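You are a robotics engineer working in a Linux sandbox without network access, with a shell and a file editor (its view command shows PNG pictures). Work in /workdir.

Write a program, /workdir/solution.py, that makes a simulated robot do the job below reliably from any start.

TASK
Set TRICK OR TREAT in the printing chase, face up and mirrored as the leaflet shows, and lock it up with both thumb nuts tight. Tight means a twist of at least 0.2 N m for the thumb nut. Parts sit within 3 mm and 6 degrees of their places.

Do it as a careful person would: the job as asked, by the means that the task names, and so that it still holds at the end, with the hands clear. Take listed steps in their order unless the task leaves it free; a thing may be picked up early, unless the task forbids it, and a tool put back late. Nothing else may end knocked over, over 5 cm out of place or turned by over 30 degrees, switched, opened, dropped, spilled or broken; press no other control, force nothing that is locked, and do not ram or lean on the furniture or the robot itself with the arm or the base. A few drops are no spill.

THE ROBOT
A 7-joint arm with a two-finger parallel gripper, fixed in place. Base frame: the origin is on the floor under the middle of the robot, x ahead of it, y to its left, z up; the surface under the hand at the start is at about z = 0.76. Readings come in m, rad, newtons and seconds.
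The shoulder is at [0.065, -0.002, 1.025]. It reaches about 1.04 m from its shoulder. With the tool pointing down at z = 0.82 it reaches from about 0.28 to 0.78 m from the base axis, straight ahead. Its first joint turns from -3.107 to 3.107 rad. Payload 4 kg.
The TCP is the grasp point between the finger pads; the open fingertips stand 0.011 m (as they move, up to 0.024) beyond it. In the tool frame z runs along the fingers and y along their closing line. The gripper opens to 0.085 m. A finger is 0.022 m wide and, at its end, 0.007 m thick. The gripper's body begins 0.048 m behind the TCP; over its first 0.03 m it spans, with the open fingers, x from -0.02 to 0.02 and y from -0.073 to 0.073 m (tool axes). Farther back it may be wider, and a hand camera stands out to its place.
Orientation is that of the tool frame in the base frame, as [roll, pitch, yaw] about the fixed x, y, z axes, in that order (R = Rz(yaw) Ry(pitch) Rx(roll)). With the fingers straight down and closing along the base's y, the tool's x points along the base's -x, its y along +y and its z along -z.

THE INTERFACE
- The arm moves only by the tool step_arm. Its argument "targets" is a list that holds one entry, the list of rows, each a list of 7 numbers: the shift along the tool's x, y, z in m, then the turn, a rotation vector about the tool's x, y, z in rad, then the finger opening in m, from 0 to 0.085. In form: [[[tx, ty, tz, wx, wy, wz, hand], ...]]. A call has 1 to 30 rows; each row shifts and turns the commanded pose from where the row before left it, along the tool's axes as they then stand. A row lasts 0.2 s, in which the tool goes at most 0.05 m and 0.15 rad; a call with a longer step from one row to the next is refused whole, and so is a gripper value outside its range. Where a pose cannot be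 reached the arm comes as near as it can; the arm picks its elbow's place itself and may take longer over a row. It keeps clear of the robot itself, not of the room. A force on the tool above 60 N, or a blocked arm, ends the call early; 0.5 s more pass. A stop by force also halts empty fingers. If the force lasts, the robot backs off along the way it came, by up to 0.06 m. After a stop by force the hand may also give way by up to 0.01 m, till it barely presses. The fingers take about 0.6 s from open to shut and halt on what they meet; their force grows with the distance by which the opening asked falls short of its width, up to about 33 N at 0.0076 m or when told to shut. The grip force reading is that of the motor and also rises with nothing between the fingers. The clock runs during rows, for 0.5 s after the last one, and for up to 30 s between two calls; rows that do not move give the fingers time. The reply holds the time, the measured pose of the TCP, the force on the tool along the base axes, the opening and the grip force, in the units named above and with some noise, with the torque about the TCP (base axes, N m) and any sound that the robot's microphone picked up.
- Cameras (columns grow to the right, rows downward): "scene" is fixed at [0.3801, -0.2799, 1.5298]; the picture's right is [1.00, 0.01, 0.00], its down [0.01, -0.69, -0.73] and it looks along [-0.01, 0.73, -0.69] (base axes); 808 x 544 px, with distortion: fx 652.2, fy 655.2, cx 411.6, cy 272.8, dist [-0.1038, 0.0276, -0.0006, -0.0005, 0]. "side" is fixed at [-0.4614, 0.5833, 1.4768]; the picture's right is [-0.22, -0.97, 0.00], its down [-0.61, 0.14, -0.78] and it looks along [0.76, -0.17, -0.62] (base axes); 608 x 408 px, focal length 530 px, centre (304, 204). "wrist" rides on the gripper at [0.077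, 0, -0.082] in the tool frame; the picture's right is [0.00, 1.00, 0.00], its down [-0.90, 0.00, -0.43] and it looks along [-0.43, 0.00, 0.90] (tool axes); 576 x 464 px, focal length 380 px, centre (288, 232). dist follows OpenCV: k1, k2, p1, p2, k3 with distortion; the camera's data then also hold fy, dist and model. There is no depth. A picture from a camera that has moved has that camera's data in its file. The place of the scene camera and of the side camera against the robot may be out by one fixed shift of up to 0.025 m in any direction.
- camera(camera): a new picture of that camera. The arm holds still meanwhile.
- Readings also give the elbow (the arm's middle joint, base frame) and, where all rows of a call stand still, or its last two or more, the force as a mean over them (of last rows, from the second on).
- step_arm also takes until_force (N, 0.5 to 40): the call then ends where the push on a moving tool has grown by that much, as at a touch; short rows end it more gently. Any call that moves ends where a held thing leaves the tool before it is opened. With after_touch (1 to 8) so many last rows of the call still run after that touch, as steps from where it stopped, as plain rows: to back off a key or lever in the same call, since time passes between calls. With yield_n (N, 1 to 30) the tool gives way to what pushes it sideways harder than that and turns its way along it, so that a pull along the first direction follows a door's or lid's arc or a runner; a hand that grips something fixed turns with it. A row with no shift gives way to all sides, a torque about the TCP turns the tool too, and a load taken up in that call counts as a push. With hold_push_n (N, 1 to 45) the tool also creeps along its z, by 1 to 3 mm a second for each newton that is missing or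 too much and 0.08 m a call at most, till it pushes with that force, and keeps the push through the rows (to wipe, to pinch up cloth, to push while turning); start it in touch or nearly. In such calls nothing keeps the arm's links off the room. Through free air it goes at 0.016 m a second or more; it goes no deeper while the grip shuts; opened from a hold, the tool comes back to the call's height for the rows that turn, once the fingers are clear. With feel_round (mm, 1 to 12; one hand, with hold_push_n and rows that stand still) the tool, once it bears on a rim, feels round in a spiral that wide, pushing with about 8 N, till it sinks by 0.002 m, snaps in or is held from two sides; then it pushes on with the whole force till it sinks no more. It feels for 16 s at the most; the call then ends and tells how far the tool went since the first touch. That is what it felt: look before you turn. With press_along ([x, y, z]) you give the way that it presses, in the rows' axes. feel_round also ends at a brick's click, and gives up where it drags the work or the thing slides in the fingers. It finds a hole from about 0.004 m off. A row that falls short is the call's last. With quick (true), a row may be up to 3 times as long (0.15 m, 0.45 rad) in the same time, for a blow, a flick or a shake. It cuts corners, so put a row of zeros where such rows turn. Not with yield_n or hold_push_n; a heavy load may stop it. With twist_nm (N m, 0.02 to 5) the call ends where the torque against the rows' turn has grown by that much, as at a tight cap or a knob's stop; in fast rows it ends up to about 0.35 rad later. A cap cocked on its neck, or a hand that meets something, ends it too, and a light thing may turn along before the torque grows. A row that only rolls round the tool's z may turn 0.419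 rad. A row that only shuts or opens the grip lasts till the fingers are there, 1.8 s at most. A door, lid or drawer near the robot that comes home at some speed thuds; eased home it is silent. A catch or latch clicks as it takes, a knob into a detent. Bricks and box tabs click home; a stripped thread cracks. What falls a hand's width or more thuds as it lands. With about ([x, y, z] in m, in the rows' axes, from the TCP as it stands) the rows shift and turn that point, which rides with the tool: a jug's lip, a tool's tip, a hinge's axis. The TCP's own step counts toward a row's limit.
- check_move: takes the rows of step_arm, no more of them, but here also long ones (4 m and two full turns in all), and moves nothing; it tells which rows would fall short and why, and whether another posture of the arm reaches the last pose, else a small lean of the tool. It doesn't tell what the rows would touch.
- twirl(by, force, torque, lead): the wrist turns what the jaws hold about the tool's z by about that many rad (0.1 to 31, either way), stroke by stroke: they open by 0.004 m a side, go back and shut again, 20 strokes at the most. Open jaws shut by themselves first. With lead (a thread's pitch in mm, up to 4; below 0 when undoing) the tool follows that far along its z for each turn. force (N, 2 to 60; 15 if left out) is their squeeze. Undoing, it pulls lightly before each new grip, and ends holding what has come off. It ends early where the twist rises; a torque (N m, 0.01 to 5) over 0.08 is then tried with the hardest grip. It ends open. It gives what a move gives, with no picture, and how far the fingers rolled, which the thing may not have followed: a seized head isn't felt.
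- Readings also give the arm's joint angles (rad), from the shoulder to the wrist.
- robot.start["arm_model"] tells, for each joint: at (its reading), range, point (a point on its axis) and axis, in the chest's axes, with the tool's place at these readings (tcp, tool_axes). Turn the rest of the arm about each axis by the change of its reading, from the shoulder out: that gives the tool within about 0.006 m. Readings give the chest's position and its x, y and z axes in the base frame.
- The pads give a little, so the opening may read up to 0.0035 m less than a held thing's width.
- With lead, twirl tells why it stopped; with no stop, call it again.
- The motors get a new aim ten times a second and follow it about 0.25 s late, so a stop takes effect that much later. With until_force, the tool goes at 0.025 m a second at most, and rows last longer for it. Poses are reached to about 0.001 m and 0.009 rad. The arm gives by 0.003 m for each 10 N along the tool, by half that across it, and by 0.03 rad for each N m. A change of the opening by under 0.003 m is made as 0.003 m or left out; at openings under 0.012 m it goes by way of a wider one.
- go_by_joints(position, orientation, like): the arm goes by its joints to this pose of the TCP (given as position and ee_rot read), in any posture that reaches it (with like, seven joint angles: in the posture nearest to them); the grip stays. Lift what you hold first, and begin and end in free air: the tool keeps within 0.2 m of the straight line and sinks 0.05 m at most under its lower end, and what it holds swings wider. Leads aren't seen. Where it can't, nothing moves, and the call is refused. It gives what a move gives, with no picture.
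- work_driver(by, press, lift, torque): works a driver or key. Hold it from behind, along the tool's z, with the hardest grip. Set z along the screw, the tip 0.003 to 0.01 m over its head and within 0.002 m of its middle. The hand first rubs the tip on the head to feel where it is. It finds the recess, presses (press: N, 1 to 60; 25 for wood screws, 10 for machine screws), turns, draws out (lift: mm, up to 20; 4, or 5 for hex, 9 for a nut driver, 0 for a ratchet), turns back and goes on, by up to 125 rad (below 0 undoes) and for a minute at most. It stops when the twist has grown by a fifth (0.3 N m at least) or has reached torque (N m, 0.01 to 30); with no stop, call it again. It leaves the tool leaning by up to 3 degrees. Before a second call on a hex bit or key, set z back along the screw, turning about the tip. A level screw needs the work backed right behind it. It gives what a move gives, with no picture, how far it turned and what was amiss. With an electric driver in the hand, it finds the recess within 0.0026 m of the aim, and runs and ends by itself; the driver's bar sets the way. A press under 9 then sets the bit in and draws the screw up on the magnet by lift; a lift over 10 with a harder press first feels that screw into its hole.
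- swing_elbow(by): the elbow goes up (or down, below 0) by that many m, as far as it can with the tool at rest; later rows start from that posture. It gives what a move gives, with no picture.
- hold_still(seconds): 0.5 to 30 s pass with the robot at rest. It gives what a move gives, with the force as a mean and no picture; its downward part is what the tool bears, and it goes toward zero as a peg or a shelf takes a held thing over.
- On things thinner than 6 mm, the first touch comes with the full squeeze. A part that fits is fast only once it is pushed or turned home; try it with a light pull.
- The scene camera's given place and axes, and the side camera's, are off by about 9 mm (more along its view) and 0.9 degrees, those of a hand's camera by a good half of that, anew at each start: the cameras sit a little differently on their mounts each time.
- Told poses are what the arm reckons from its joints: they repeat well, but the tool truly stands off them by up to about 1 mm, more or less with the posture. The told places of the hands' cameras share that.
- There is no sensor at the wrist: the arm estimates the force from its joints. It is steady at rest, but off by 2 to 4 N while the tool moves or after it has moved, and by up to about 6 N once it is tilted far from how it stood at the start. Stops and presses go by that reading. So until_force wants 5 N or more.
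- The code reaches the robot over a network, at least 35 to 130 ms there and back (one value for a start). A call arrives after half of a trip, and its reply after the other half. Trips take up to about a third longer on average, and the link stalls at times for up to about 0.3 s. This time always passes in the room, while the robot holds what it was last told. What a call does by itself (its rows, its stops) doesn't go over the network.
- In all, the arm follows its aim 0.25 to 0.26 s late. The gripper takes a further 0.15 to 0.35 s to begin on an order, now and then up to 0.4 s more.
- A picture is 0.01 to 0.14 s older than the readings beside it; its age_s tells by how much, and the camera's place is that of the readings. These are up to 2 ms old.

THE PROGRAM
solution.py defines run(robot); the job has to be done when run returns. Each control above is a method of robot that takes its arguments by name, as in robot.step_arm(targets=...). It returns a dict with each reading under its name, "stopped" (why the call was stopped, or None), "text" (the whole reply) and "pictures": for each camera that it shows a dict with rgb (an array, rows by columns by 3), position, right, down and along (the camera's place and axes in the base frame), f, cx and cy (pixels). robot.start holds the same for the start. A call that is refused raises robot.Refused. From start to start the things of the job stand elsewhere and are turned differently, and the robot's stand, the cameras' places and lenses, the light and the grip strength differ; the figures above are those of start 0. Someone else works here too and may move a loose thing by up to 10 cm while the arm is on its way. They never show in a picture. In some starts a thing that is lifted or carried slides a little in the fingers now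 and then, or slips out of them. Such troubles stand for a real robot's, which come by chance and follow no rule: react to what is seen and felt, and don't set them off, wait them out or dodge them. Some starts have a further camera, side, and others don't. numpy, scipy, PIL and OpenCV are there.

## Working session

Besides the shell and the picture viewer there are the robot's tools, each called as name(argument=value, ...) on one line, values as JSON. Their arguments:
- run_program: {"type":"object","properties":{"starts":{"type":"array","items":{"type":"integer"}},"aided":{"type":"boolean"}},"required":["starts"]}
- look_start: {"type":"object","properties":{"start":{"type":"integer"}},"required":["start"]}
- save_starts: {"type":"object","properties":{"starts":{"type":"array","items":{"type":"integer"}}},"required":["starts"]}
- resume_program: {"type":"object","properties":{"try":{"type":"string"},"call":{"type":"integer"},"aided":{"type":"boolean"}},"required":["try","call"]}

Start 0 reads:
time: 0.0
position: [0.2266, 0.3998, 1.0885]
ee_rot: [-3.141, 0.0, -3.141]
ft_force: [0.0, 0.0, 0.0]
wrist_torque: [0.0, 0.0, 0.0]
grip_width: 0.0853
grip_force: 0.0
joint angles: [1.138, 0.291, -0.049, 1.375, 0.014, 1.475, 1.957]
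elbow: [0.1149, 0.1069, 1.4281]
chest position: [-0.0001, 0.0001, 1.0249]
chest axes: [[1.0, 0.0004, 0.0], [-0.0004, 1.0, 0.0], [0.0, 0.0, 1.0]]
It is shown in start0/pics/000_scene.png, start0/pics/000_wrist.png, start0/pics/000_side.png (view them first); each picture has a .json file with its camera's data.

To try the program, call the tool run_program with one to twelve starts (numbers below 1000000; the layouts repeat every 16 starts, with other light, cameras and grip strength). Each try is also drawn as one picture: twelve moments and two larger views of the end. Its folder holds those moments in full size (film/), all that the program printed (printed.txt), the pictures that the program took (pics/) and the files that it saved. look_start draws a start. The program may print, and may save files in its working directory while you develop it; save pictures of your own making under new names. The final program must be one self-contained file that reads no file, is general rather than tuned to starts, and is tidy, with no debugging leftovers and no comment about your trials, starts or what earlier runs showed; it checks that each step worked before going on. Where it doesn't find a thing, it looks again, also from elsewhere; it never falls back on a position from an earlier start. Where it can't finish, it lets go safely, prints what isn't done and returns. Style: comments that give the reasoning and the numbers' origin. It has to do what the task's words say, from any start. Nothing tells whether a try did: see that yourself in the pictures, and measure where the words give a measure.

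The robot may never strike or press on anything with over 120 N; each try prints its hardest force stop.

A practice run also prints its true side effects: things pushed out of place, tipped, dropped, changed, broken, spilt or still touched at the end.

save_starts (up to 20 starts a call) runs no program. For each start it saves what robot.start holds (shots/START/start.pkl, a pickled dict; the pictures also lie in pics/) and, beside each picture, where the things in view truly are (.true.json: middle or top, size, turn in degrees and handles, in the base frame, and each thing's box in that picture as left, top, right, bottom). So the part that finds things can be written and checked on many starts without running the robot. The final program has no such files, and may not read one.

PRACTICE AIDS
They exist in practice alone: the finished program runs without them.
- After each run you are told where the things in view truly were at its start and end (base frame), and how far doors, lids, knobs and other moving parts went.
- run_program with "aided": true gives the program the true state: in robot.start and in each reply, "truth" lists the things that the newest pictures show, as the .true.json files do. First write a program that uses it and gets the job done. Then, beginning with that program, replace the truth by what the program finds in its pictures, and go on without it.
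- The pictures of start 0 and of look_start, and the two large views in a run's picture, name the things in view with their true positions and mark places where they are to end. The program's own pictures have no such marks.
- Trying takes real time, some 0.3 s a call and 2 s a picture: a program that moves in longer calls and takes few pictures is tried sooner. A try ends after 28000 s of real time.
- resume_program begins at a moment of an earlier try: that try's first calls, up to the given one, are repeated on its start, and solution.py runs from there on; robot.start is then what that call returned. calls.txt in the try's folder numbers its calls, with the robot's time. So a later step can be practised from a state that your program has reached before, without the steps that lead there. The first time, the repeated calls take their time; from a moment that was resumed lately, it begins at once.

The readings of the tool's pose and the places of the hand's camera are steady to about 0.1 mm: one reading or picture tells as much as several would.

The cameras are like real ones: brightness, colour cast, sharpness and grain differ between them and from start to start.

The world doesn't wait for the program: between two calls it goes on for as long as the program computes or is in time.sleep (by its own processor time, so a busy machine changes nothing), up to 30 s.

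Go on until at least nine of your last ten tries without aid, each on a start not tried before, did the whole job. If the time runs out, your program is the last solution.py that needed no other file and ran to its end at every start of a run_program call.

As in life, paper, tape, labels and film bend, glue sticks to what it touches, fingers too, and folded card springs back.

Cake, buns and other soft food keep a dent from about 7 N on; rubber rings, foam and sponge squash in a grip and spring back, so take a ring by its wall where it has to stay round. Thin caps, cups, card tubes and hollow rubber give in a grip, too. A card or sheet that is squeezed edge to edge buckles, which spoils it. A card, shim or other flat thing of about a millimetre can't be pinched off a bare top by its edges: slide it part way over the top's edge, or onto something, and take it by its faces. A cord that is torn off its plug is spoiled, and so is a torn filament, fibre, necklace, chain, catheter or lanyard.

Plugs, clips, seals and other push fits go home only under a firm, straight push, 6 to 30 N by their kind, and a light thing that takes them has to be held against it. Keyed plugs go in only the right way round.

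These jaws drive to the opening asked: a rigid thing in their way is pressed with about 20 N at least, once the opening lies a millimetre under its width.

```bash
cd /workdir; ls -laR . | head -50; for f in start0/pics/*.json; do echo $f; cat $f; echo; done; nproc; free -g; python3 -V; pip list 2>/dev/null
```

```text
.:
total 16
drwxr-xr-x  4 agent agent 4096 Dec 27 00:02 .
drwxr-xr-x 22 root  root  4096 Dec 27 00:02 ..
drwxr-xr-x  2 agent agent 4096 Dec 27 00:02 pics
drwxr-xr-x  3 agent agent 4096 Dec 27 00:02 start0

./pics:
total 8
drwxr-xr-x 2 agent agent 4096 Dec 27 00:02 .
drwxr-xr-x 4 agent agent 4096 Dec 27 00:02 ..

./start0:
total 12
drwxr-xr-x 3 agent agent 4096 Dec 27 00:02 .
drwxr-xr-x 4 agent agent 4096 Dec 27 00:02 ..
drwxr-xr-x 2 agent agent 4096 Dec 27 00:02 pics

./start0/pics:
total 1584
drwxr-xr-x 2 agent agent   4096 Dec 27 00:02 .
drwxr-xr-x 3 agent agent   4096 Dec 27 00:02 ..
-rw-r--r-- 1 agent agent    276 Jan  1  1970 000_scene.json
-rw-r--r-- 1 agent agent 765454 Jan  1  1970 000_scene.png
-rw-r--r-- 1 agent agent    200 Jan  1  1970 000_side.json
-rw-r--r-- 1 agent agent 432059 Jan  1  1970 000_side.png
-rw-r--r-- 1 agent agent    196 Jan  1  1970 000_wrist.json
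-rw-r--r-- 1 agent agent 400421 Jan  1  1970 000_wrist.png
start0/pics/000_scene.json
{"position": [0.3801, -0.2799, 1.5298], "right": [0.9999, 0.0101, 0.0], "down": [0.007, -0.6883, -0.7254], "along": [-0.0073, 0.7253, -0.6883], "f": 652.2, "cx": 411.6, "cy": 272.8, "fy": 655.2, "dist": [-0.1038, 0.0276, -0.0006, -0.0005, 0], "model": "radial", "age_s": 0.07}
start0/pics/000_side.json
{"position": [-0.4614, 0.5833, 1.4768], "right": [-0.2231, -0.9748, 0.0], "down": [-0.6066, 0.1388, -0.7828], "along": [0.7631, -0.1746, -0.6223], "f": 529.9, "cx": 304.0, "cy": 204.0, "age_s": 0.087}
start0/pics/000_wrist.json
{"position": [0.1495, 0.3996, 1.1696], "right": [-0.0004, 1.0, 0.0021], "down": [0.9028, -0.0005, 0.4301], "along": [0.4301, 0.0022, -0.9028], "f": 380.0, "cx": 288.0, "cy": 232.0, "age_s": 0.028}
2
               total        used        free      shared  buff/cache   available
Mem:               3           0           3           0           0           3
Swap:              0           0           0
Python 3.13.15
```

View /workdir/start0/pics/000_scene.png

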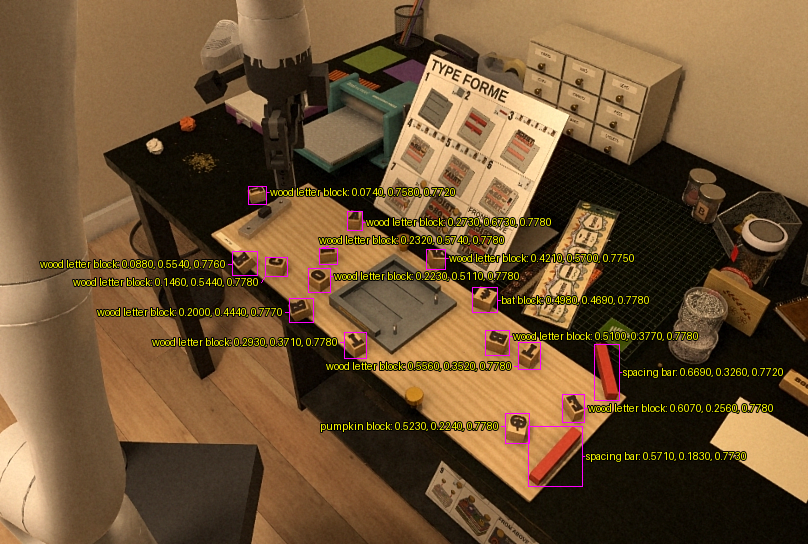

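View /workdir/start0/pics/000_wrist.png

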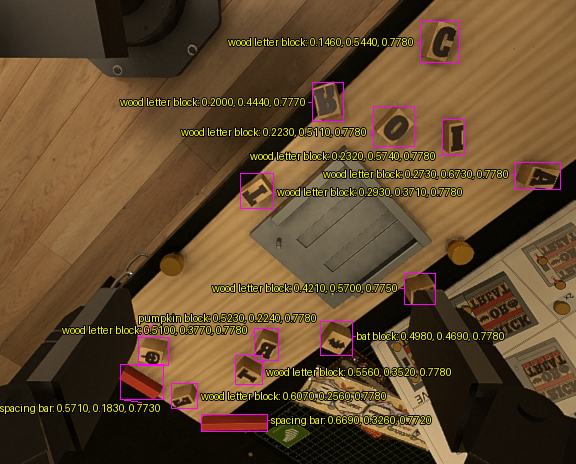

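View /workdir/start0/pics/000_side.png

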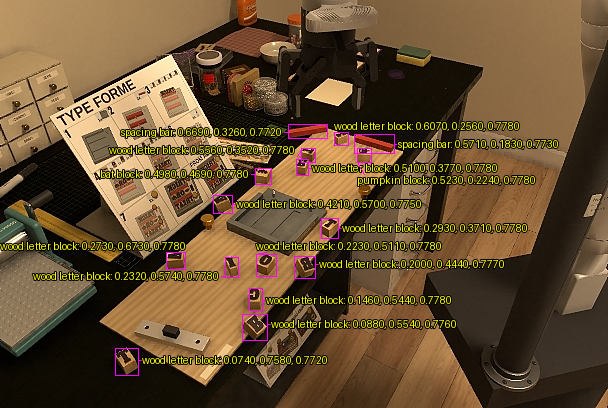

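save_starts(starts=[0,1,2,3,4,5,6,7,8,9,10,11,12,13,14,15])

```text
shots/0: start.pkl, pics/000_scene.true.json, pics/000_wrist.true.json, pics/000_side.true.json
shots/1: start.pkl, pics/000_scene.true.json, pics/000_wrist.true.json, pics/000_side.true.json
shots/2: start.pkl, pics/000_scene.true.json, pics/000_wrist.true.json, pics/000_side.true.json
shots/3: start.pkl, pics/000_scene.true.json, pics/000_wrist.true.json, pics/000_side.true.json
shots/4: start.pkl, pics/000_scene.true.json, pics/000_wrist.true.json, pics/000_side.true.json
shots/5: start.pkl, pics/000_scene.true.json, pics/000_wrist.true.json, pics/000_side.true.json
shots/6: start.pkl, pics/000_scene.true.json, pics/000_wrist.true.json, pics/000_side.true.json
shots/7: start.pkl, pics/000_scene.true.json, pics/000_wrist.true.json, pics/000_side.true.json
shots/8: start.pkl, pics/000_scene.true.json, pics/000_wrist.true.json, pics/000_side.true.json
shots/9: start.pkl, pics/000_scene.true.json, pics/000_wrist.true.json, pics/000_side.true.json
shots/10: start.pkl, pics/000_scene.true.json, pics/000_wrist.true.json, pics/000_side.true.json
shots/11: start.pkl, pics/000_scene.true.json, pics/000_wrist.true.json, pics/000_side.true.json
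shots/12: start.pkl, pics/000_scene.true.json, pics/000_wrist.true.json, pics/000_side.true.json
shots/13: start.pkl, pics/000_scene.true.json, pics/000_wrist.true.json, pics/000_side.true.json
shots/14: start.pkl, pics/000_scene.true.json, pics/000_wrist.true.json, pics/000_side.true.json
shots/15: start.pkl, pics/000_scene.true.json, pics/000_wrist.true.json, pics/000_side.true.json
```

look_start(start=1)

```text
time: 0.0
position: [-0.0134, 0.4596, 1.0122]
ee_rot: [3.141, 0.0, -3.14]
ft_force: [0.0, 0.0, 0.0]
wrist_torque: [0.0, 0.0, 0.0]
grip_width: 0.0851
grip_force: 0.2
joint angles: [1.669, 0.405, -0.084, 1.459, 0.035, 1.279, 1.386]
elbow: [0.049, 0.1651, 1.4119]
chest position: [-0.0, -0.0002, 1.0249]
chest axes: [[1.0, 0.0004, 0.0], [-0.0004, 1.0, 0.0], [0.0, 0.0, 1.0]]
pictures: runs/002_start1/pics/000_scene.png, runs/002_start1/pics/000_wrist.png, runs/002_start1/pics/000_side.png
```

```bash
cd /workdir; ls -R shots/0 runs; cat shots/0/pics/000_scene.true.json; python3 -c "
import pickle
d=pickle.load(open('shots/0/start.pkl','rb'))
for k,v in d.items():
    if k!='pictures': print(k,':',v)
for k,v in d['pictures'].items(): print(k,{a:(b if a!='rgb' else b.shape) for a,b in v.items()})
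"; python3 -c "import cv2,scipy,numpy,PIL;print(cv2.__version__,scipy.__version__,numpy.__version__,PIL.__version__)"; python3 -c "import matplotlib"; python3 -c "import torch"; python3 -c "import sklearn"; which gcc g++ cc; fc-list | head
```

```text
runs:
002_start1

runs/002_start1:
pics

runs/002_start1/pics:
000_scene.json
000_scene.png
000_side.json
000_side.png
000_wrist.json
000_wrist.png

shots/0:
pics
start.pkl

shots/0/pics:
000_scene.json
000_scene.png
000_scene.true.json
000_side.json
000_side.png
000_side.true.json
000_wrist.json
000_wrist.png
000_wrist.true.json
{"time_s": 0.0, "things": [{"name": "spacing bar", "centre": [0.571, 0.183, 0.773], "size": [0.099, 0.016, 0.015], "yaw": 46.0, "tilt": 0, "foot_top_z": [0.766, 0.781], "box": [528, 426, 582, 486]}, {"name": "spacing bar", "centre": [0.669, 0.326, 0.772], "size": [0.099, 0.016, 0.015], "yaw": 88.0, "tilt": 4, "foot_top_z": [0.762, 0.783], "box": [594, 344, 619, 400]}, {"name": "wood letter block", "centre": [0.421, 0.57, 0.775], "size": [0.024, 0.03, 0.023], "yaw": -168.0, "tilt": 14, "foot_top_z": [0.76, 0.791], "box": [426, 249, 445, 269]}, {"name": "wood letter block", "centre": [0.146, 0.544, 0.778], "size": [0.019, 0.03, 0.023], "yaw": -103.0, "tilt": 0, "foot_top_z": [0.766, 0.789], "box": [265, 257, 287, 276]}, {"name": "wood letter block", "centre": [0.232, 0.574, 0.778], "size": [0.014, 0.03, 0.023], "yaw": 101.0, "tilt": 0, "foot_top_z": [0.766, 0.789], "box": [319, 248, 337, 264]}, {"name": "wood letter block", "centre": [0.51, 0.377, 0.778], "size": [0.022, 0.03, 0.023], "yaw": 65.0, "tilt": 0, "foot_top_z": [0.766, 0.789], "box": [485, 330, 509, 355]}, {"name": "wood letter block", "centre": [0.293, 0.371, 0.778], "size": [0.02, 0.03, 0.023], "yaw": -144.0, "tilt": 0, "foot_top_z": [0.766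, 0.789], "box": [344, 332, 366, 358]}, {"name": "pumpkin block", "centre": [0.523, 0.224, 0.778], "size": [0.025, 0.03, 0.023], "yaw": 164.0, "tilt": 0, "foot_top_z": [0.766, 0.789], "box": [505, 413, 529, 443]}, {"name": "wood letter block", "centre": [0.088, 0.554, 0.776], "size": [0.022, 0.03, 0.023], "yaw": 128.0, "tilt": 21, "foot_top_z": [0.76, 0.793], "box": [232, 251, 257, 275]}, {"name": "wood letter block", "centre": [0.223, 0.511, 0.778], "size": [0.023, 0.03, 0.023], "yaw": 50.0, "tilt": 0, "foot_top_z": [0.766, 0.789], "box": [308, 268, 330, 292]}, {"name": "bat block", "centre": [0.498, 0.469, 0.778], "size": [0.029, 0.03, 0.023], "yaw": 62.0, "tilt": 0, "foot_top_z": [0.766, 0.789], "box": [472, 287, 497, 312]}, {"name": "wood letter block", "centre": [0.074, 0.758, 0.772], "size": [0.02, 0.03, 0.023], "yaw": -63.0, "tilt": 0, "foot_top_z": [0.76, 0.783], "box": [248, 186, 266, 204]}, {"name": "wood letter block", "centre": [0.273, 0.673, 0.778], "size": [0.021, 0.03, 0.023], "yaw": -8.0, "tilt": 0, "foot_top_z": [0.766, 0.789], "box": [347, 211, 362, 230]}, {"name": "wood letter block", "centre": [0.607, 0.256, 0.778], "size": [0.016, 0.03, 0.023], "yaw": 21.0, "tilt": 0, "foot_top_z": [0.766, 0.789], "box": [562, 394, 584, 422]}, {"name": "wood letter block", "centre": [0.2, 0.444, 0.777], "size": [0.022, 0.03, 0.023], "yaw": -72.0, "tilt": 19, "foot_top_z": [0.76, 0.794], "box": [289, 298, 313, 322]}, {"name": "wood letter block", "centre": [0.556, 0.352, 0.778], "size": [0.02, 0.03, 0.023], "yaw": 143.0, "tilt": 0, "foot_top_z": [0.766, 0.789], "box": [518, 342, 540, 369]}]}stopped : None
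text : time: 0.0
position: [0.2266, 0.3998, 1.0885]
ee_rot: [-3.141, 0.0, -3.141]
ft_force: [0.0, 0.0, 0.0]
wrist_torque: [0.0, 0.0, 0.0]
grip_width: 0.0853
grip_force: 0.0
joint angles: [1.138, 0.291, -0.049, 1.375, 0.014, 1.475, 1.957]
elbow: [0.1149, 0.1069, 1.4281]
chest position: [-0.0001, 0.0001, 1.0249]
chest axes: [[1.0, 0.0004, 0.0], [-0.0004, 1.0, 0.0], [0.0, 0.0, 1.0]]
time : 0.0
position : [0.2266, 0.3998, 1.0885]
ee_rot : [-3.141, 0.0, -3.141]
ft_force : [0.0, 0.0, 0.0]
wrist_torque : [0.0, 0.0, 0.0]
grip_width : 0.0853
grip_force : 0.0
joint angles : [1.138, 0.291, -0.049, 1.375, 0.014, 1.475, 1.957]
elbow : [0.1149, 0.1069, 1.4281]
chest position : [-0.0001, 0.0001, 1.0249]
chest axes : [[1.0, 0.0004, 0.0], [-0.0004, 1.0, 0.0], [0.0, 0.0, 1.0]]
arm_model : {'at': [1.13778, 0.2913, -0.04887, 1.37532, 0.01414, 1.47515, 1.95599], 'range': [[-3.05433, 3.05433], [-2.19911, 2.19911], [-3.05433, 3.05433], [0.03491, 2.53073], [-3.05433, 3.05433], [-2.04204, 2.04204], [-3.05433, 3.05433]], 'point': [[0.06, 0.0, -0.1284], [0.0649, -0.0023, 0.0], [0.096, 0.0499, 0.2015], [0.1155, 0.1072, 0.4031], [0.1875, 0.3019, 0.3833], [0.2269, 0.3997, 0.3732], [0.2267, 0.3998, 0.2058]], 'axis': [[0.0, 0.0, 1.0], [-0.9077, 0.4196, 0.0], [-0.1205, -0.2607, -0.9579], [-0.9263, 0.3766, 0.014], [-0.3737, -0.9226, 0.0954], [-0.9269, 0.3754, -0.0001], [-0.0001, 0.0, 1.0]], 'slides': [False, False, False, False, False, False, False], 'tcp': [0.2268, 0.3998, 0.0637], 'tool_axes': [[-1.0, -0.0003, -0.0001], [-0.0003, 1.0, 0.0], [0.0001, 0.0, -1.0]]}
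scene {'position': array([ 0.3801, -0.2799,  1.5298]), 'right': array([0.9999, 0.0101, 0.    ]), 'down': array([ 0.007 , -0.6883, -0.7254]), 'along': array([-0.0073,  0.7253, -0.6883]), 'f': 652.2, 'cx': 411.6, 'cy': 272.8, 'fy': 655.2, 'dist': array([-0.1038,  0.0276, -0.0006, -0.0005,  0.    ]), 'model': 'radial', 'age_s': 0.07, 'rgb': (544, 808, 3)}
wrist {'position': array([0.1495, 0.3996, 1.1696]), 'right': array([-4.0e-04,  1.0e+00,  2.1e-03]), 'down': array([ 9.028e-01, -5.000e-04,  4.301e-01]), 'along': array([ 0.4301,  0.0022, -0.9028]), 'f': 380.0, 'cx': 288.0, 'cy': 232.0, 'age_s': 0.028, 'rgb': (464, 576, 3)}
side {'position': array([-0.4614,  0.5833,  1.4768]), 'right': array([-0.2231, -0.9748,  0.    ]), 'down': array([-0.6066,  0.1388, -0.7828]), 'along': array([ 0.7631, -0.1746, -0.6223]), 'f': 529.9, 'cx': 304.0, 'cy': 204.0, 'age_s': 0.087, 'rgb': (408, 608, 3)}
4.12.0 1.16.1 2.3.5 12.3.0Traceback (most recent call last):
  File "<string>", line 1, in <module>
    import matplotlib
ModuleNotFoundError: No module named 'matplotlib'
Traceback (most recent call last):
  File "<string>", line 1, in <module>
    import torch
ModuleNotFoundError: No module named 'torch'
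Traceback (most recent call last):
  File "<string>", line 1, in <module>
    import sklearn
ModuleNotFoundError: No module named 'sklearn'
which: no gcc in (/usr/local/sbin:/usr/local/bin:/usr/sbin:/usr/bin:/sbin:/bin)
which: no g++ in (/usr/local/sbin:/usr/local/bin:/usr/sbin:/usr/bin:/sbin:/bin)
which: no cc in (/usr/local/sbin:/usr/local/bin:/usr/sbin:/usr/bin:/sbin:/bin)
bash: fc-list: command not found
```

View /workdir/runs/002_start1/pics/000_scene.png

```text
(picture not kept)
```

```bash
cd /workdir; mkdir -p dev view; cat > dev/mont.py <<'E'
import pickle,cv2,numpy as np,json
for g in range(4):
    ims=[]
    for s in range(4*g,4*g+4):
        d=pickle.load(open(f'shots/{s}/start.pkl','rb'))
        im=d['pictures']['scene']['rgb'][:,:,::-1].copy()
        im=cv2.resize(im,(808,544))
        cv2.putText(im,str(s),(10,30),0,1,(0,255,0),2)
        ims.append(im)
        print(s,d['position'],d['ee_rot'],{k:(v['rgb'].shape,v['f']) for k,v in d['pictures'].items()}, d['pictures']['scene']['position'])
    cv2.imwrite(f'view/scenes{g}.png',np.vstack([np.hstack(ims[:2]),np.hstack(ims[2:])]))
E
python3 dev/mont.py; cat shots/0/pics/000_wrist.true.json | python3 -m json.tool | grep name | sort | uniq -c;  cat shots/*/pics/*.true.json | grep -o '"name": "[^"]*"' | sort | uniq -c
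```

```text
0 [0.2266, 0.3998, 1.0885] [-3.141, 0.0, -3.141] {'scene': ((544, 808, 3), 652.2), 'wrist': ((464, 576, 3), 380.0), 'side': ((408, 608, 3), 529.9)} [ 0.3801 -0.2799  1.5298]
1 [-0.0134, 0.4596, 1.0122] [3.141, 0.0, -3.14] {'scene': ((544, 808, 3), 671.1), 'wrist': ((464, 576, 3), 380.0), 'side': ((408, 608, 3), 471.8)} [ 0.5202 -0.3437  1.3908]
2 [0.0504, 0.4336, 1.0803] [-3.141, 0.0, 3.141] {'scene': ((544, 808, 3), 671.1), 'wrist': ((464, 576, 3), 380.0), 'side': ((408, 608, 3), 560.5)} [ 0.2872 -0.2029  1.6148]
3 [0.0531, 0.3725, 1.0934] [3.142, -0.002, -3.142] {'scene': ((544, 808, 3), 630.2), 'wrist': ((464, 576, 3), 380.0), 'side': ((408, 608, 3), 560.5)} [ 0.488  -0.3498  1.4989]
4 [0.4819, 0.2516, 1.0781] [3.141, 0.002, 3.142] {'scene': ((544, 808, 3), 603.3), 'wrist': ((464, 576, 3), 380.0), 'side': ((408, 608, 3), 496.5)} [ 0.7345 -0.5259  1.5042]
5 [0.3614, -0.2523, 1.028] [-3.138, -0.005, -3.138] {'scene': ((544, 808, 3), 641.8), 'wrist': ((464, 576, 3), 380.0), 'side': ((408, 608, 3), 560.5)} [0.0641 0.4292 1.6467]
6 [0.0846, 0.3663, 1.0868] [3.142, 0.0, 3.142] {'scene': ((544, 808, 3), 671.1), 'wrist': ((464, 576, 3), 380.0), 'side': ((408, 608, 3), 486.3)} [-0.5039  0.4595  1.411 ]
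7 [0.4537, 0.1065, 1.114] [3.142, 0.0, -3.142] {'scene': ((544, 808, 3), 599.9), 'wrist': ((464, 576, 3), 380.0), 'side': ((408, 608, 3), 527.4)} [-0.144   0.3362  1.5022]
8 [0.2302, 0.4318, 1.0282] [-3.142, -0.002, -3.141] {'scene': ((544, 808, 3), 631.3), 'wrist': ((464, 576, 3), 380.0), 'side': ((408, 608, 3), 463.6)} [ 0.0794 -0.5001  1.3949]
9 [0.4234, 0.1806, 1.0662] [3.14, 0.002, 3.142] {'scene': ((544, 808, 3), 558.5), 'wrist': ((464, 576, 3), 380.0), 'side': ((408, 608, 3), 560.5)} [-0.3717  0.6727  1.4491]
10 [-0.0506, 0.4567, 1.0365] [-3.141, -0.002, -3.138] {'scene': ((544, 808, 3), 671.1), 'wrist': ((464, 576, 3), 380.0), 'side': ((408, 608, 3), 417.3)} [ 0.4241 -0.5746  1.6074]
11 [0.4591, -0.0289, 1.0639] [3.14, 0.0, 3.14] {'scene': ((544, 808, 3), 639.7), 'wrist': ((464, 576, 3), 380.0), 'side': ((408, 608, 3), 560.5)} [0.0721 0.7875 1.4639]
12 [0.4628, 0.2481, 1.0445] [-3.142, 0.0, 3.141] {'scene': ((544, 808, 3), 671.1), 'wrist': ((464, 576, 3), 380.0), 'side': ((408, 608, 3), 523.7)} [-0.1483  1.0267  1.6951]
13 [0.1836, 0.3284, 1.1026] [-3.141, 0.0, 3.142] {'scene': ((544, 808, 3), 613.3), 'wrist': ((464, 576, 3), 380.0), 'side': ((408, 608, 3), 444.4)} [ 0.4323 -0.2934  1.5514]
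14 [0.18, 0.3302, 1.0931] [3.142, 0.0, -3.14] {'scene': ((544, 808, 3), 559.0), 'wrist': ((464, 576, 3), 380.0), 'side': ((408, 608, 3), 507.4)} [-0.2999  0.8105  1.3977]
15 [0.4533, 0.2999, 1.0467] [-3.141, 0.0, 3.141] {'scene': ((544, 808, 3), 598.5), 'wrist': ((464, 576, 3), 380.0), 'side': ((408, 608, 3), 560.5)} [-0.3257  0.6778  1.3707]
      1             "name": "bat block",
      1             "name": "pumpkin block",
      2             "name": "spacing bar",
     12             "name": "wood letter block",
     48 "name": "bat block"
     48 "name": "pumpkin block"
     96 "name": "spacing bar"
    576 "name": "wood letter block"
```

View /workdir/view/scenes0.png

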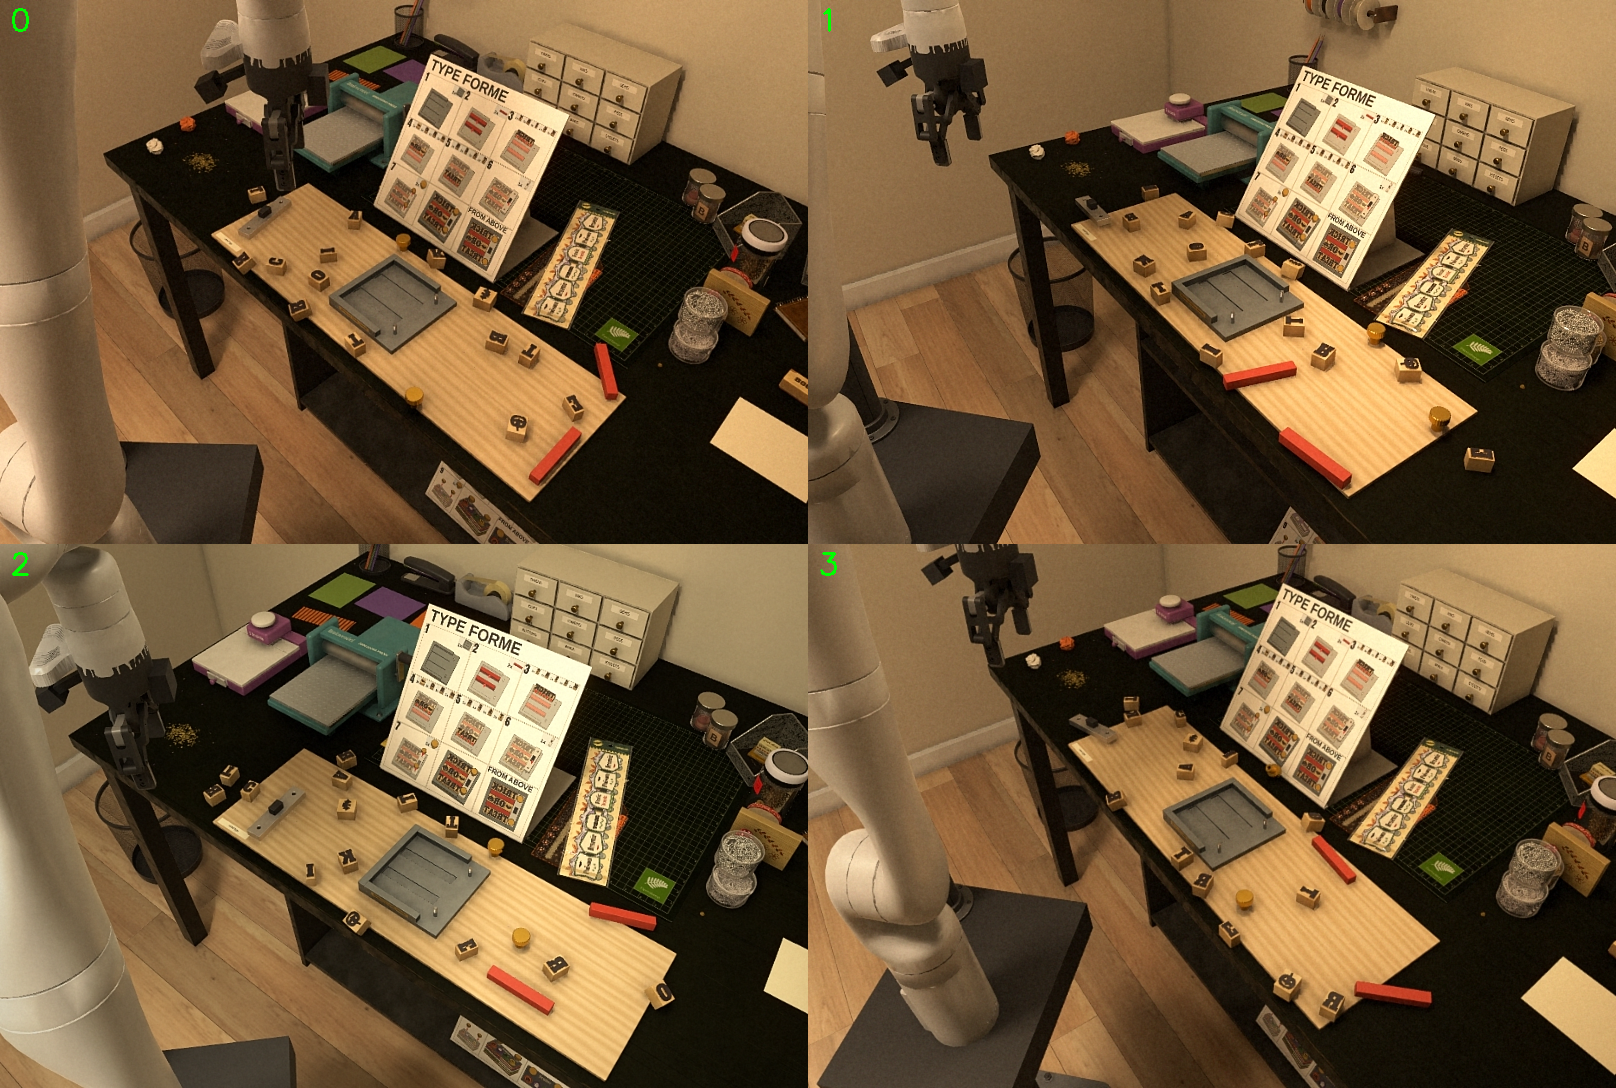

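View /workdir/view/scenes1.png

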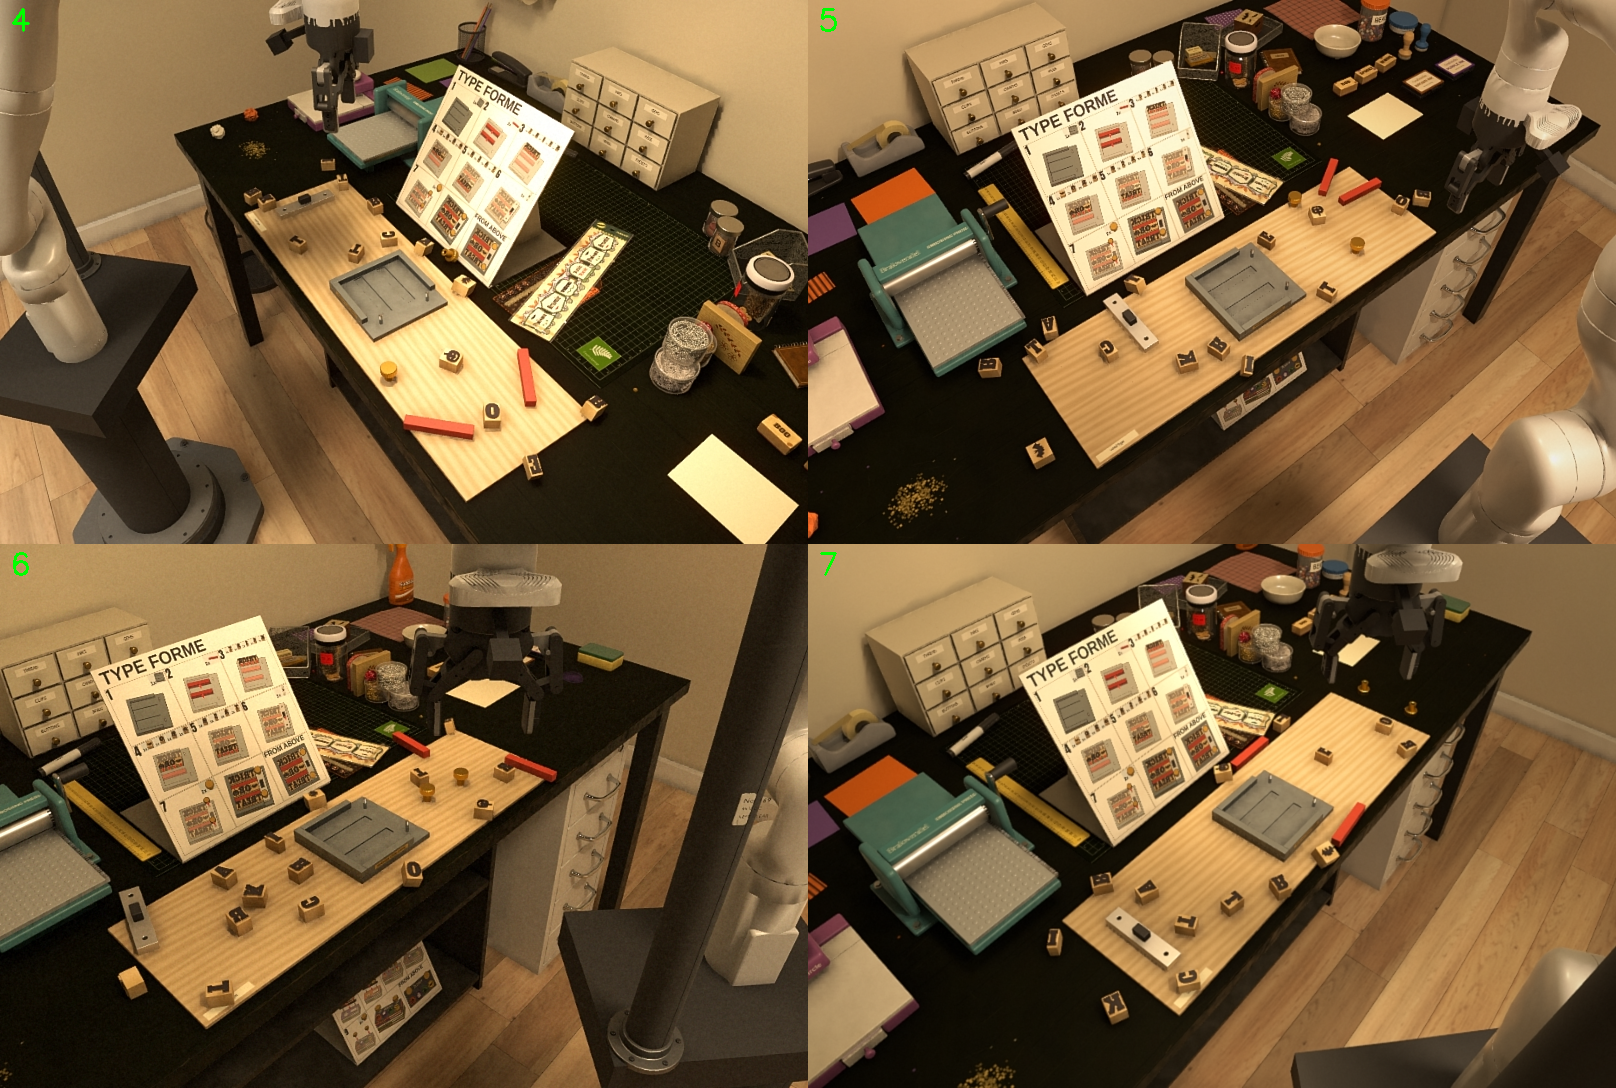

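View /workdir/view/scenes2.png

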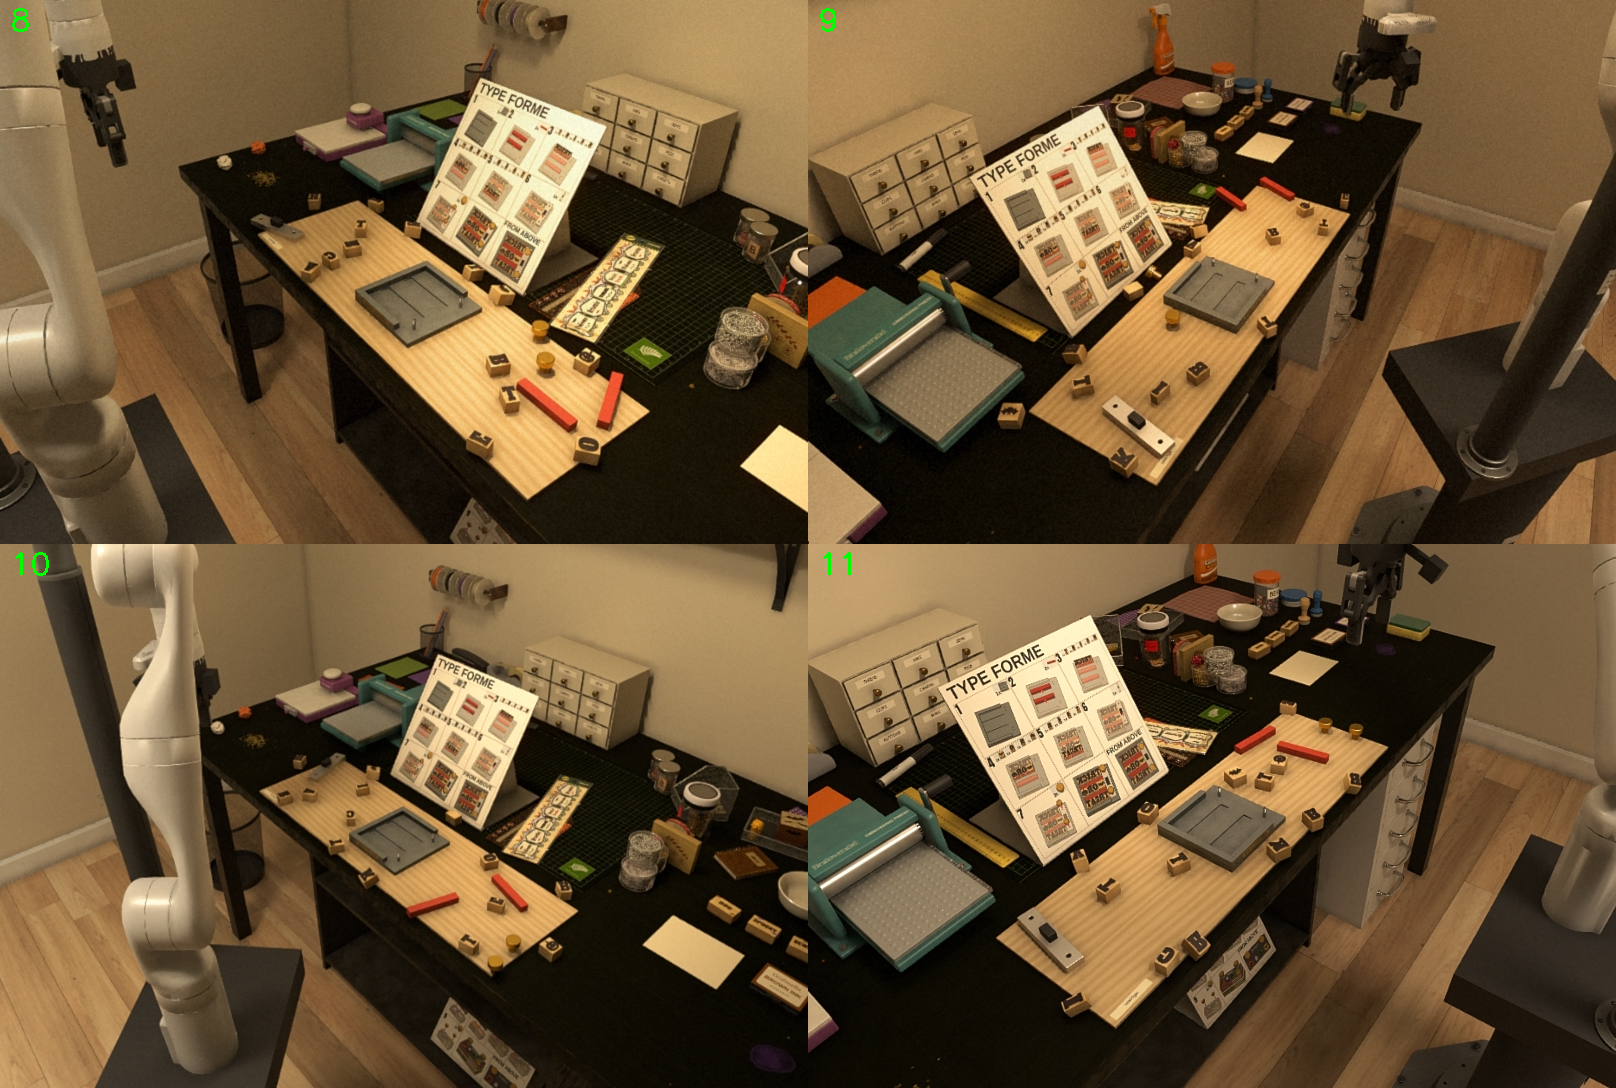

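View /workdir/view/scenes3.png

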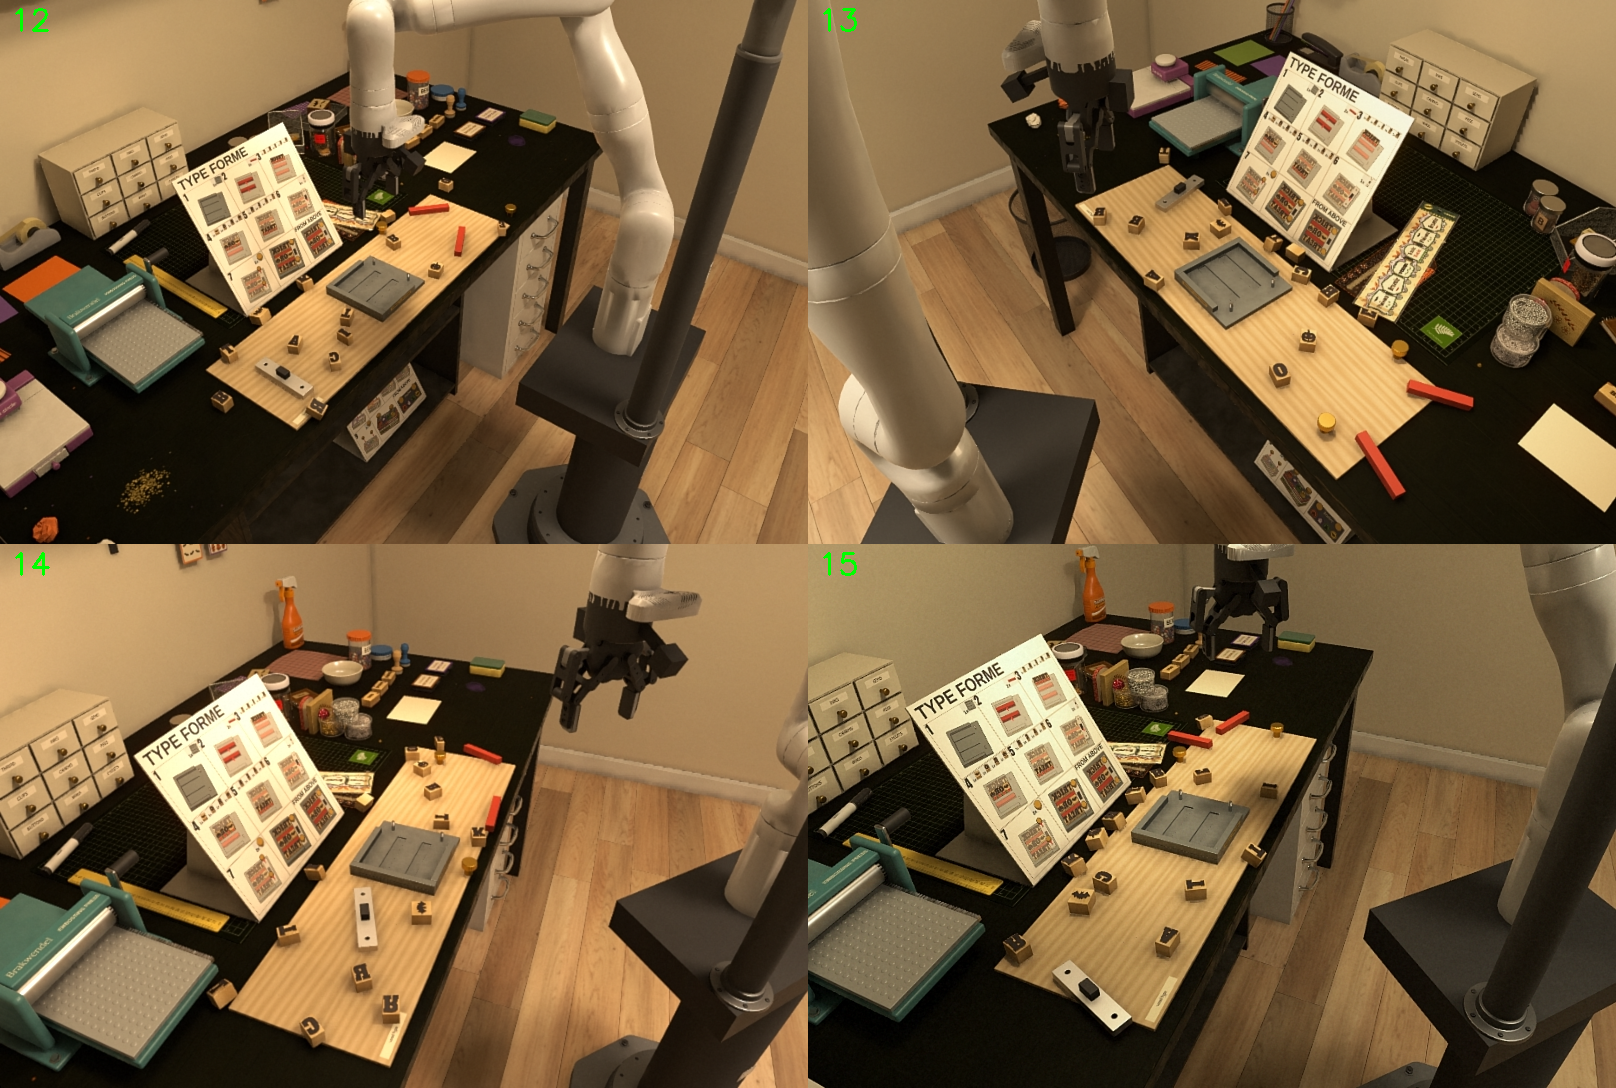

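```bash
cd /workdir; python3 - <<'E'
import json
for s in range(16):
    t=json.load(open(f'shots/{s}/pics/000_scene.true.json'))['things']
    print(s,' '.join(f"{x['size'][0]*1000:.0f}/{x['tilt']}/{x['foot_top_z'][0]*1000:.0f}" for x in t))
t=json.load(open(f'shots/6/pics/000_scene.true.json'))['things']
for x in t: print(x)
E
```

```text
0 99/0/766 99/4/762 24/14/760 19/0/766 14/0/766 22/0/766 20/0/766 25/0/766 22/21/760 23/0/766 29/0/766 20/0/760 21/0/766 16/0/766 22/19/760 20/0/766
1 99/0/766 99/0/766 24/0/766 19/16/760 14/0/766 22/0/766 20/0/766 25/0/766 22/0/766 23/0/766 29/19/760 20/0/766 21/0/766 16/0/760 22/0/760 20/0/766
2 99/11/760 99/0/766 24/0/766 19/0/766 14/0/766 22/0/766 20/0/766 25/25/760 22/0/760 23/18/760 29/0/766 20/0/760 21/0/766 16/0/766 22/0/760 20/0/766
3 99/6/760 99/0/766 24/0/766 19/0/766 14/0/766 22/0/766 20/0/760 25/0/766 22/20/760 23/20/760 29/0/766 20/0/766 21/0/766 16/0/760 22/0/766 20/0/766
4 99/0/766 99/0/766 24/0/766 19/0/766 14/0/760 22/20/760 20/0/766 25/0/766 22/0/766 23/0/766 29/20/760 20/0/766 21/19/760 16/14/760 22/0/760 20/0/766
5 99/0/766 99/0/766 24/0/766 19/0/766 14/23/759 22/0/760 20/18/760 25/0/766 22/0/766 23/0/766 29/0/760 20/0/766 21/0/760 16/0/766 22/0/760 20/0/766
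6 99/0/766 99/3/762 24/0/766 19/0/766 14/0/766 22/0/766 20/0/766 25/0/766 22/0/766 23/20/760 29/14/760 20/90/760 21/0/766 16/22/759 22/0/766 20/0/766
7 99/0/760 99/0/766 24/0/760 19/0/766 14/0/760 22/0/766 20/0/766 25/13/760 22/0/766 23/0/766 29/20/760 20/0/766 21/0/766 16/0/766 22/0/766 20/0/760
8 99/0/766 99/0/766 24/12/760 19/0/766 14/0/760 22/0/766 20/15/760 25/0/766 22/0/766 23/0/766 29/18/760 20/0/766 21/0/766 16/0/766 22/0/760 20/0/766
9 99/0/766 99/3/762 24/0/766 19/90/760 14/0/766 22/0/766 20/0/766 25/0/766 22/16/760 23/22/760 29/0/760 20/0/766 21/0/766 16/0/760 22/0/766 20/0/766
10 99/0/766 99/0/766 24/18/760 19/0/766 14/0/766 22/0/760 20/90/760 25/0/760 22/0/760 23/0/766 29/15/760 20/0/766 21/0/766 16/0/766 22/0/766 20/0/766
11 99/0/766 99/0/766 24/0/766 19/0/766 14/16/760 22/21/759 20/0/766 25/0/766 22/22/760 23/0/766 29/0/766 20/0/766 21/16/760 16/0/766 22/0/766 20/0/766
12 99/0/766 99/0/766 24/14/760 19/0/766 14/0/766 22/0/766 20/0/766 25/0/766 22/21/760 23/0/760 29/14/760 20/0/766 21/0/766 16/0/766 22/0/760 20/90/760
13 99/5/760 99/8/760 24/0/766 19/0/766 14/0/766 22/0/766 20/90/760 25/0/766 22/0/766 23/0/766 29/0/766 20/0/760 21/0/766 16/0/760 22/0/766 20/22/760
14 99/9/760 99/0/766 24/0/766 19/0/766 14/16/760 22/0/766 20/20/760 25/0/766 22/0/766 23/0/766 29/0/766 20/0/766 21/74/760 16/0/760 22/0/766 20/0/766
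15 99/0/766 99/4/762 24/17/760 19/0/766 14/0/766 22/0/766 20/15/760 25/17/760 22/0/766 23/17/760 29/0/766 20/0/766 21/0/766 16/0/766 22/19/760 20/21/760
{'name': 'spacing bar', 'centre': [0.498, 0.201, 0.773], 'size': [0.099, 0.016, 0.015], 'yaw': 48.0, 'tilt': 0, 'foot_top_z': [0.766, 0.781], 'box': [504, 209, 557, 238]}
{'name': 'spacing bar', 'centre': [0.591, 0.41, 0.772], 'size': [0.099, 0.016, 0.015], 'yaw': 34.0, 'tilt': 3, 'foot_top_z': [0.762, 0.783], 'box': [392, 187, 430, 214]}
{'name': 'wood letter block', 'centre': [0.178, 0.646, 0.778], 'size': [0.024, 0.03, 0.023], 'yaw': 176.0, 'tilt': 0, 'foot_top_z': [0.766, 0.789], 'box': [242, 340, 268, 365]}
{'name': 'wood letter block', 'centre': [0.15, 0.567, 0.778], 'size': [0.019, 0.03, 0.023], 'yaw': -149.0, 'tilt': 0, 'foot_top_z': [0.766, 0.789], 'box': [297, 352, 325, 380]}
{'name': 'wood letter block', 'centre': [0.296, 0.632, 0.778], 'size': [0.014, 0.03, 0.023], 'yaw': -40.0, 'tilt': 0, 'foot_top_z': [0.766, 0.789], 'box': [265, 288, 286, 310]}
{'name': 'wood letter block', 'centre': [0.476, 0.252, 0.778], 'size': [0.022, 0.03, 0.023], 'yaw': -46.0, 'tilt': 0, 'foot_top_z': [0.766, 0.789], 'box': [493, 218, 515, 240]}
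{'name': 'wood letter block', 'centre': [0.01, 0.666, 0.778], 'size': [0.02, 0.03, 0.023], 'yaw': -170.0, 'tilt': 0, 'foot_top_z': [0.766, 0.789], 'box': [205, 435, 234, 465]}
{'name': 'pumpkin block', 'centre': [0.367, 0.303, 0.778], 'size': [0.025, 0.03, 0.023], 'yaw': 165.0, 'tilt': 0, 'foot_top_z': [0.766, 0.789], 'box': [473, 255, 494, 276]}
{'name': 'wood letter block', 'centre': [0.23, 0.588, 0.778], 'size': [0.022, 0.03, 0.023], 'yaw': 49.0, 'tilt': 0, 'foot_top_z': [0.766, 0.789], 'box': [287, 313, 314, 341]}
{'name': 'wood letter block', 'centre': [0.216, 0.429, 0.777], 'size': [0.023, 0.03, 0.023], 'yaw': 99.0, 'tilt': 20, 'foot_top_z': [0.76, 0.794], 'box': [401, 317, 423, 343]}
{'name': 'bat block', 'centre': [0.412, 0.578, 0.776], 'size': [0.029, 0.03, 0.023], 'yaw': 23.0, 'tilt': 14, 'foot_top_z': [0.76, 0.791], 'box': [303, 245, 327, 268]}
{'name': 'wood letter block', 'centre': [0.036, 0.779, 0.77], 'size': [0.02, 0.03, 0.023], 'yaw': -51.0, 'tilt': 90, 'foot_top_z': [0.76, 0.78], 'box': [117, 422, 147, 456]}
{'name': 'wood letter block', 'centre': [0.22, 0.696, 0.778], 'size': [0.021, 0.03, 0.023], 'yaw': -32.0, 'tilt': 0, 'foot_top_z': [0.766, 0.789], 'box': [210, 320, 238, 346]}
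{'name': 'wood letter block', 'centre': [0.655, 0.33, 0.776], 'size': [0.016, 0.03, 0.023], 'yaw': -95.0, 'tilt': 22, 'foot_top_z': [0.759, 0.793], 'box': [445, 174, 455, 190]}
{'name': 'wood letter block', 'centre': [0.131, 0.661, 0.778], 'size': [0.022, 0.03, 0.023], 'yaw': -52.0, 'tilt': 0, 'foot_top_z': [0.766, 0.789], 'box': [225, 362, 253, 393]}
{'name': 'wood letter block', 'centre': [0.467, 0.401, 0.778], 'size': [0.02, 0.03, 0.023], 'yaw': 122.0, 'tilt': 0, 'foot_top_z': [0.766, 0.789], 'box': [410, 224, 429, 244]}
```

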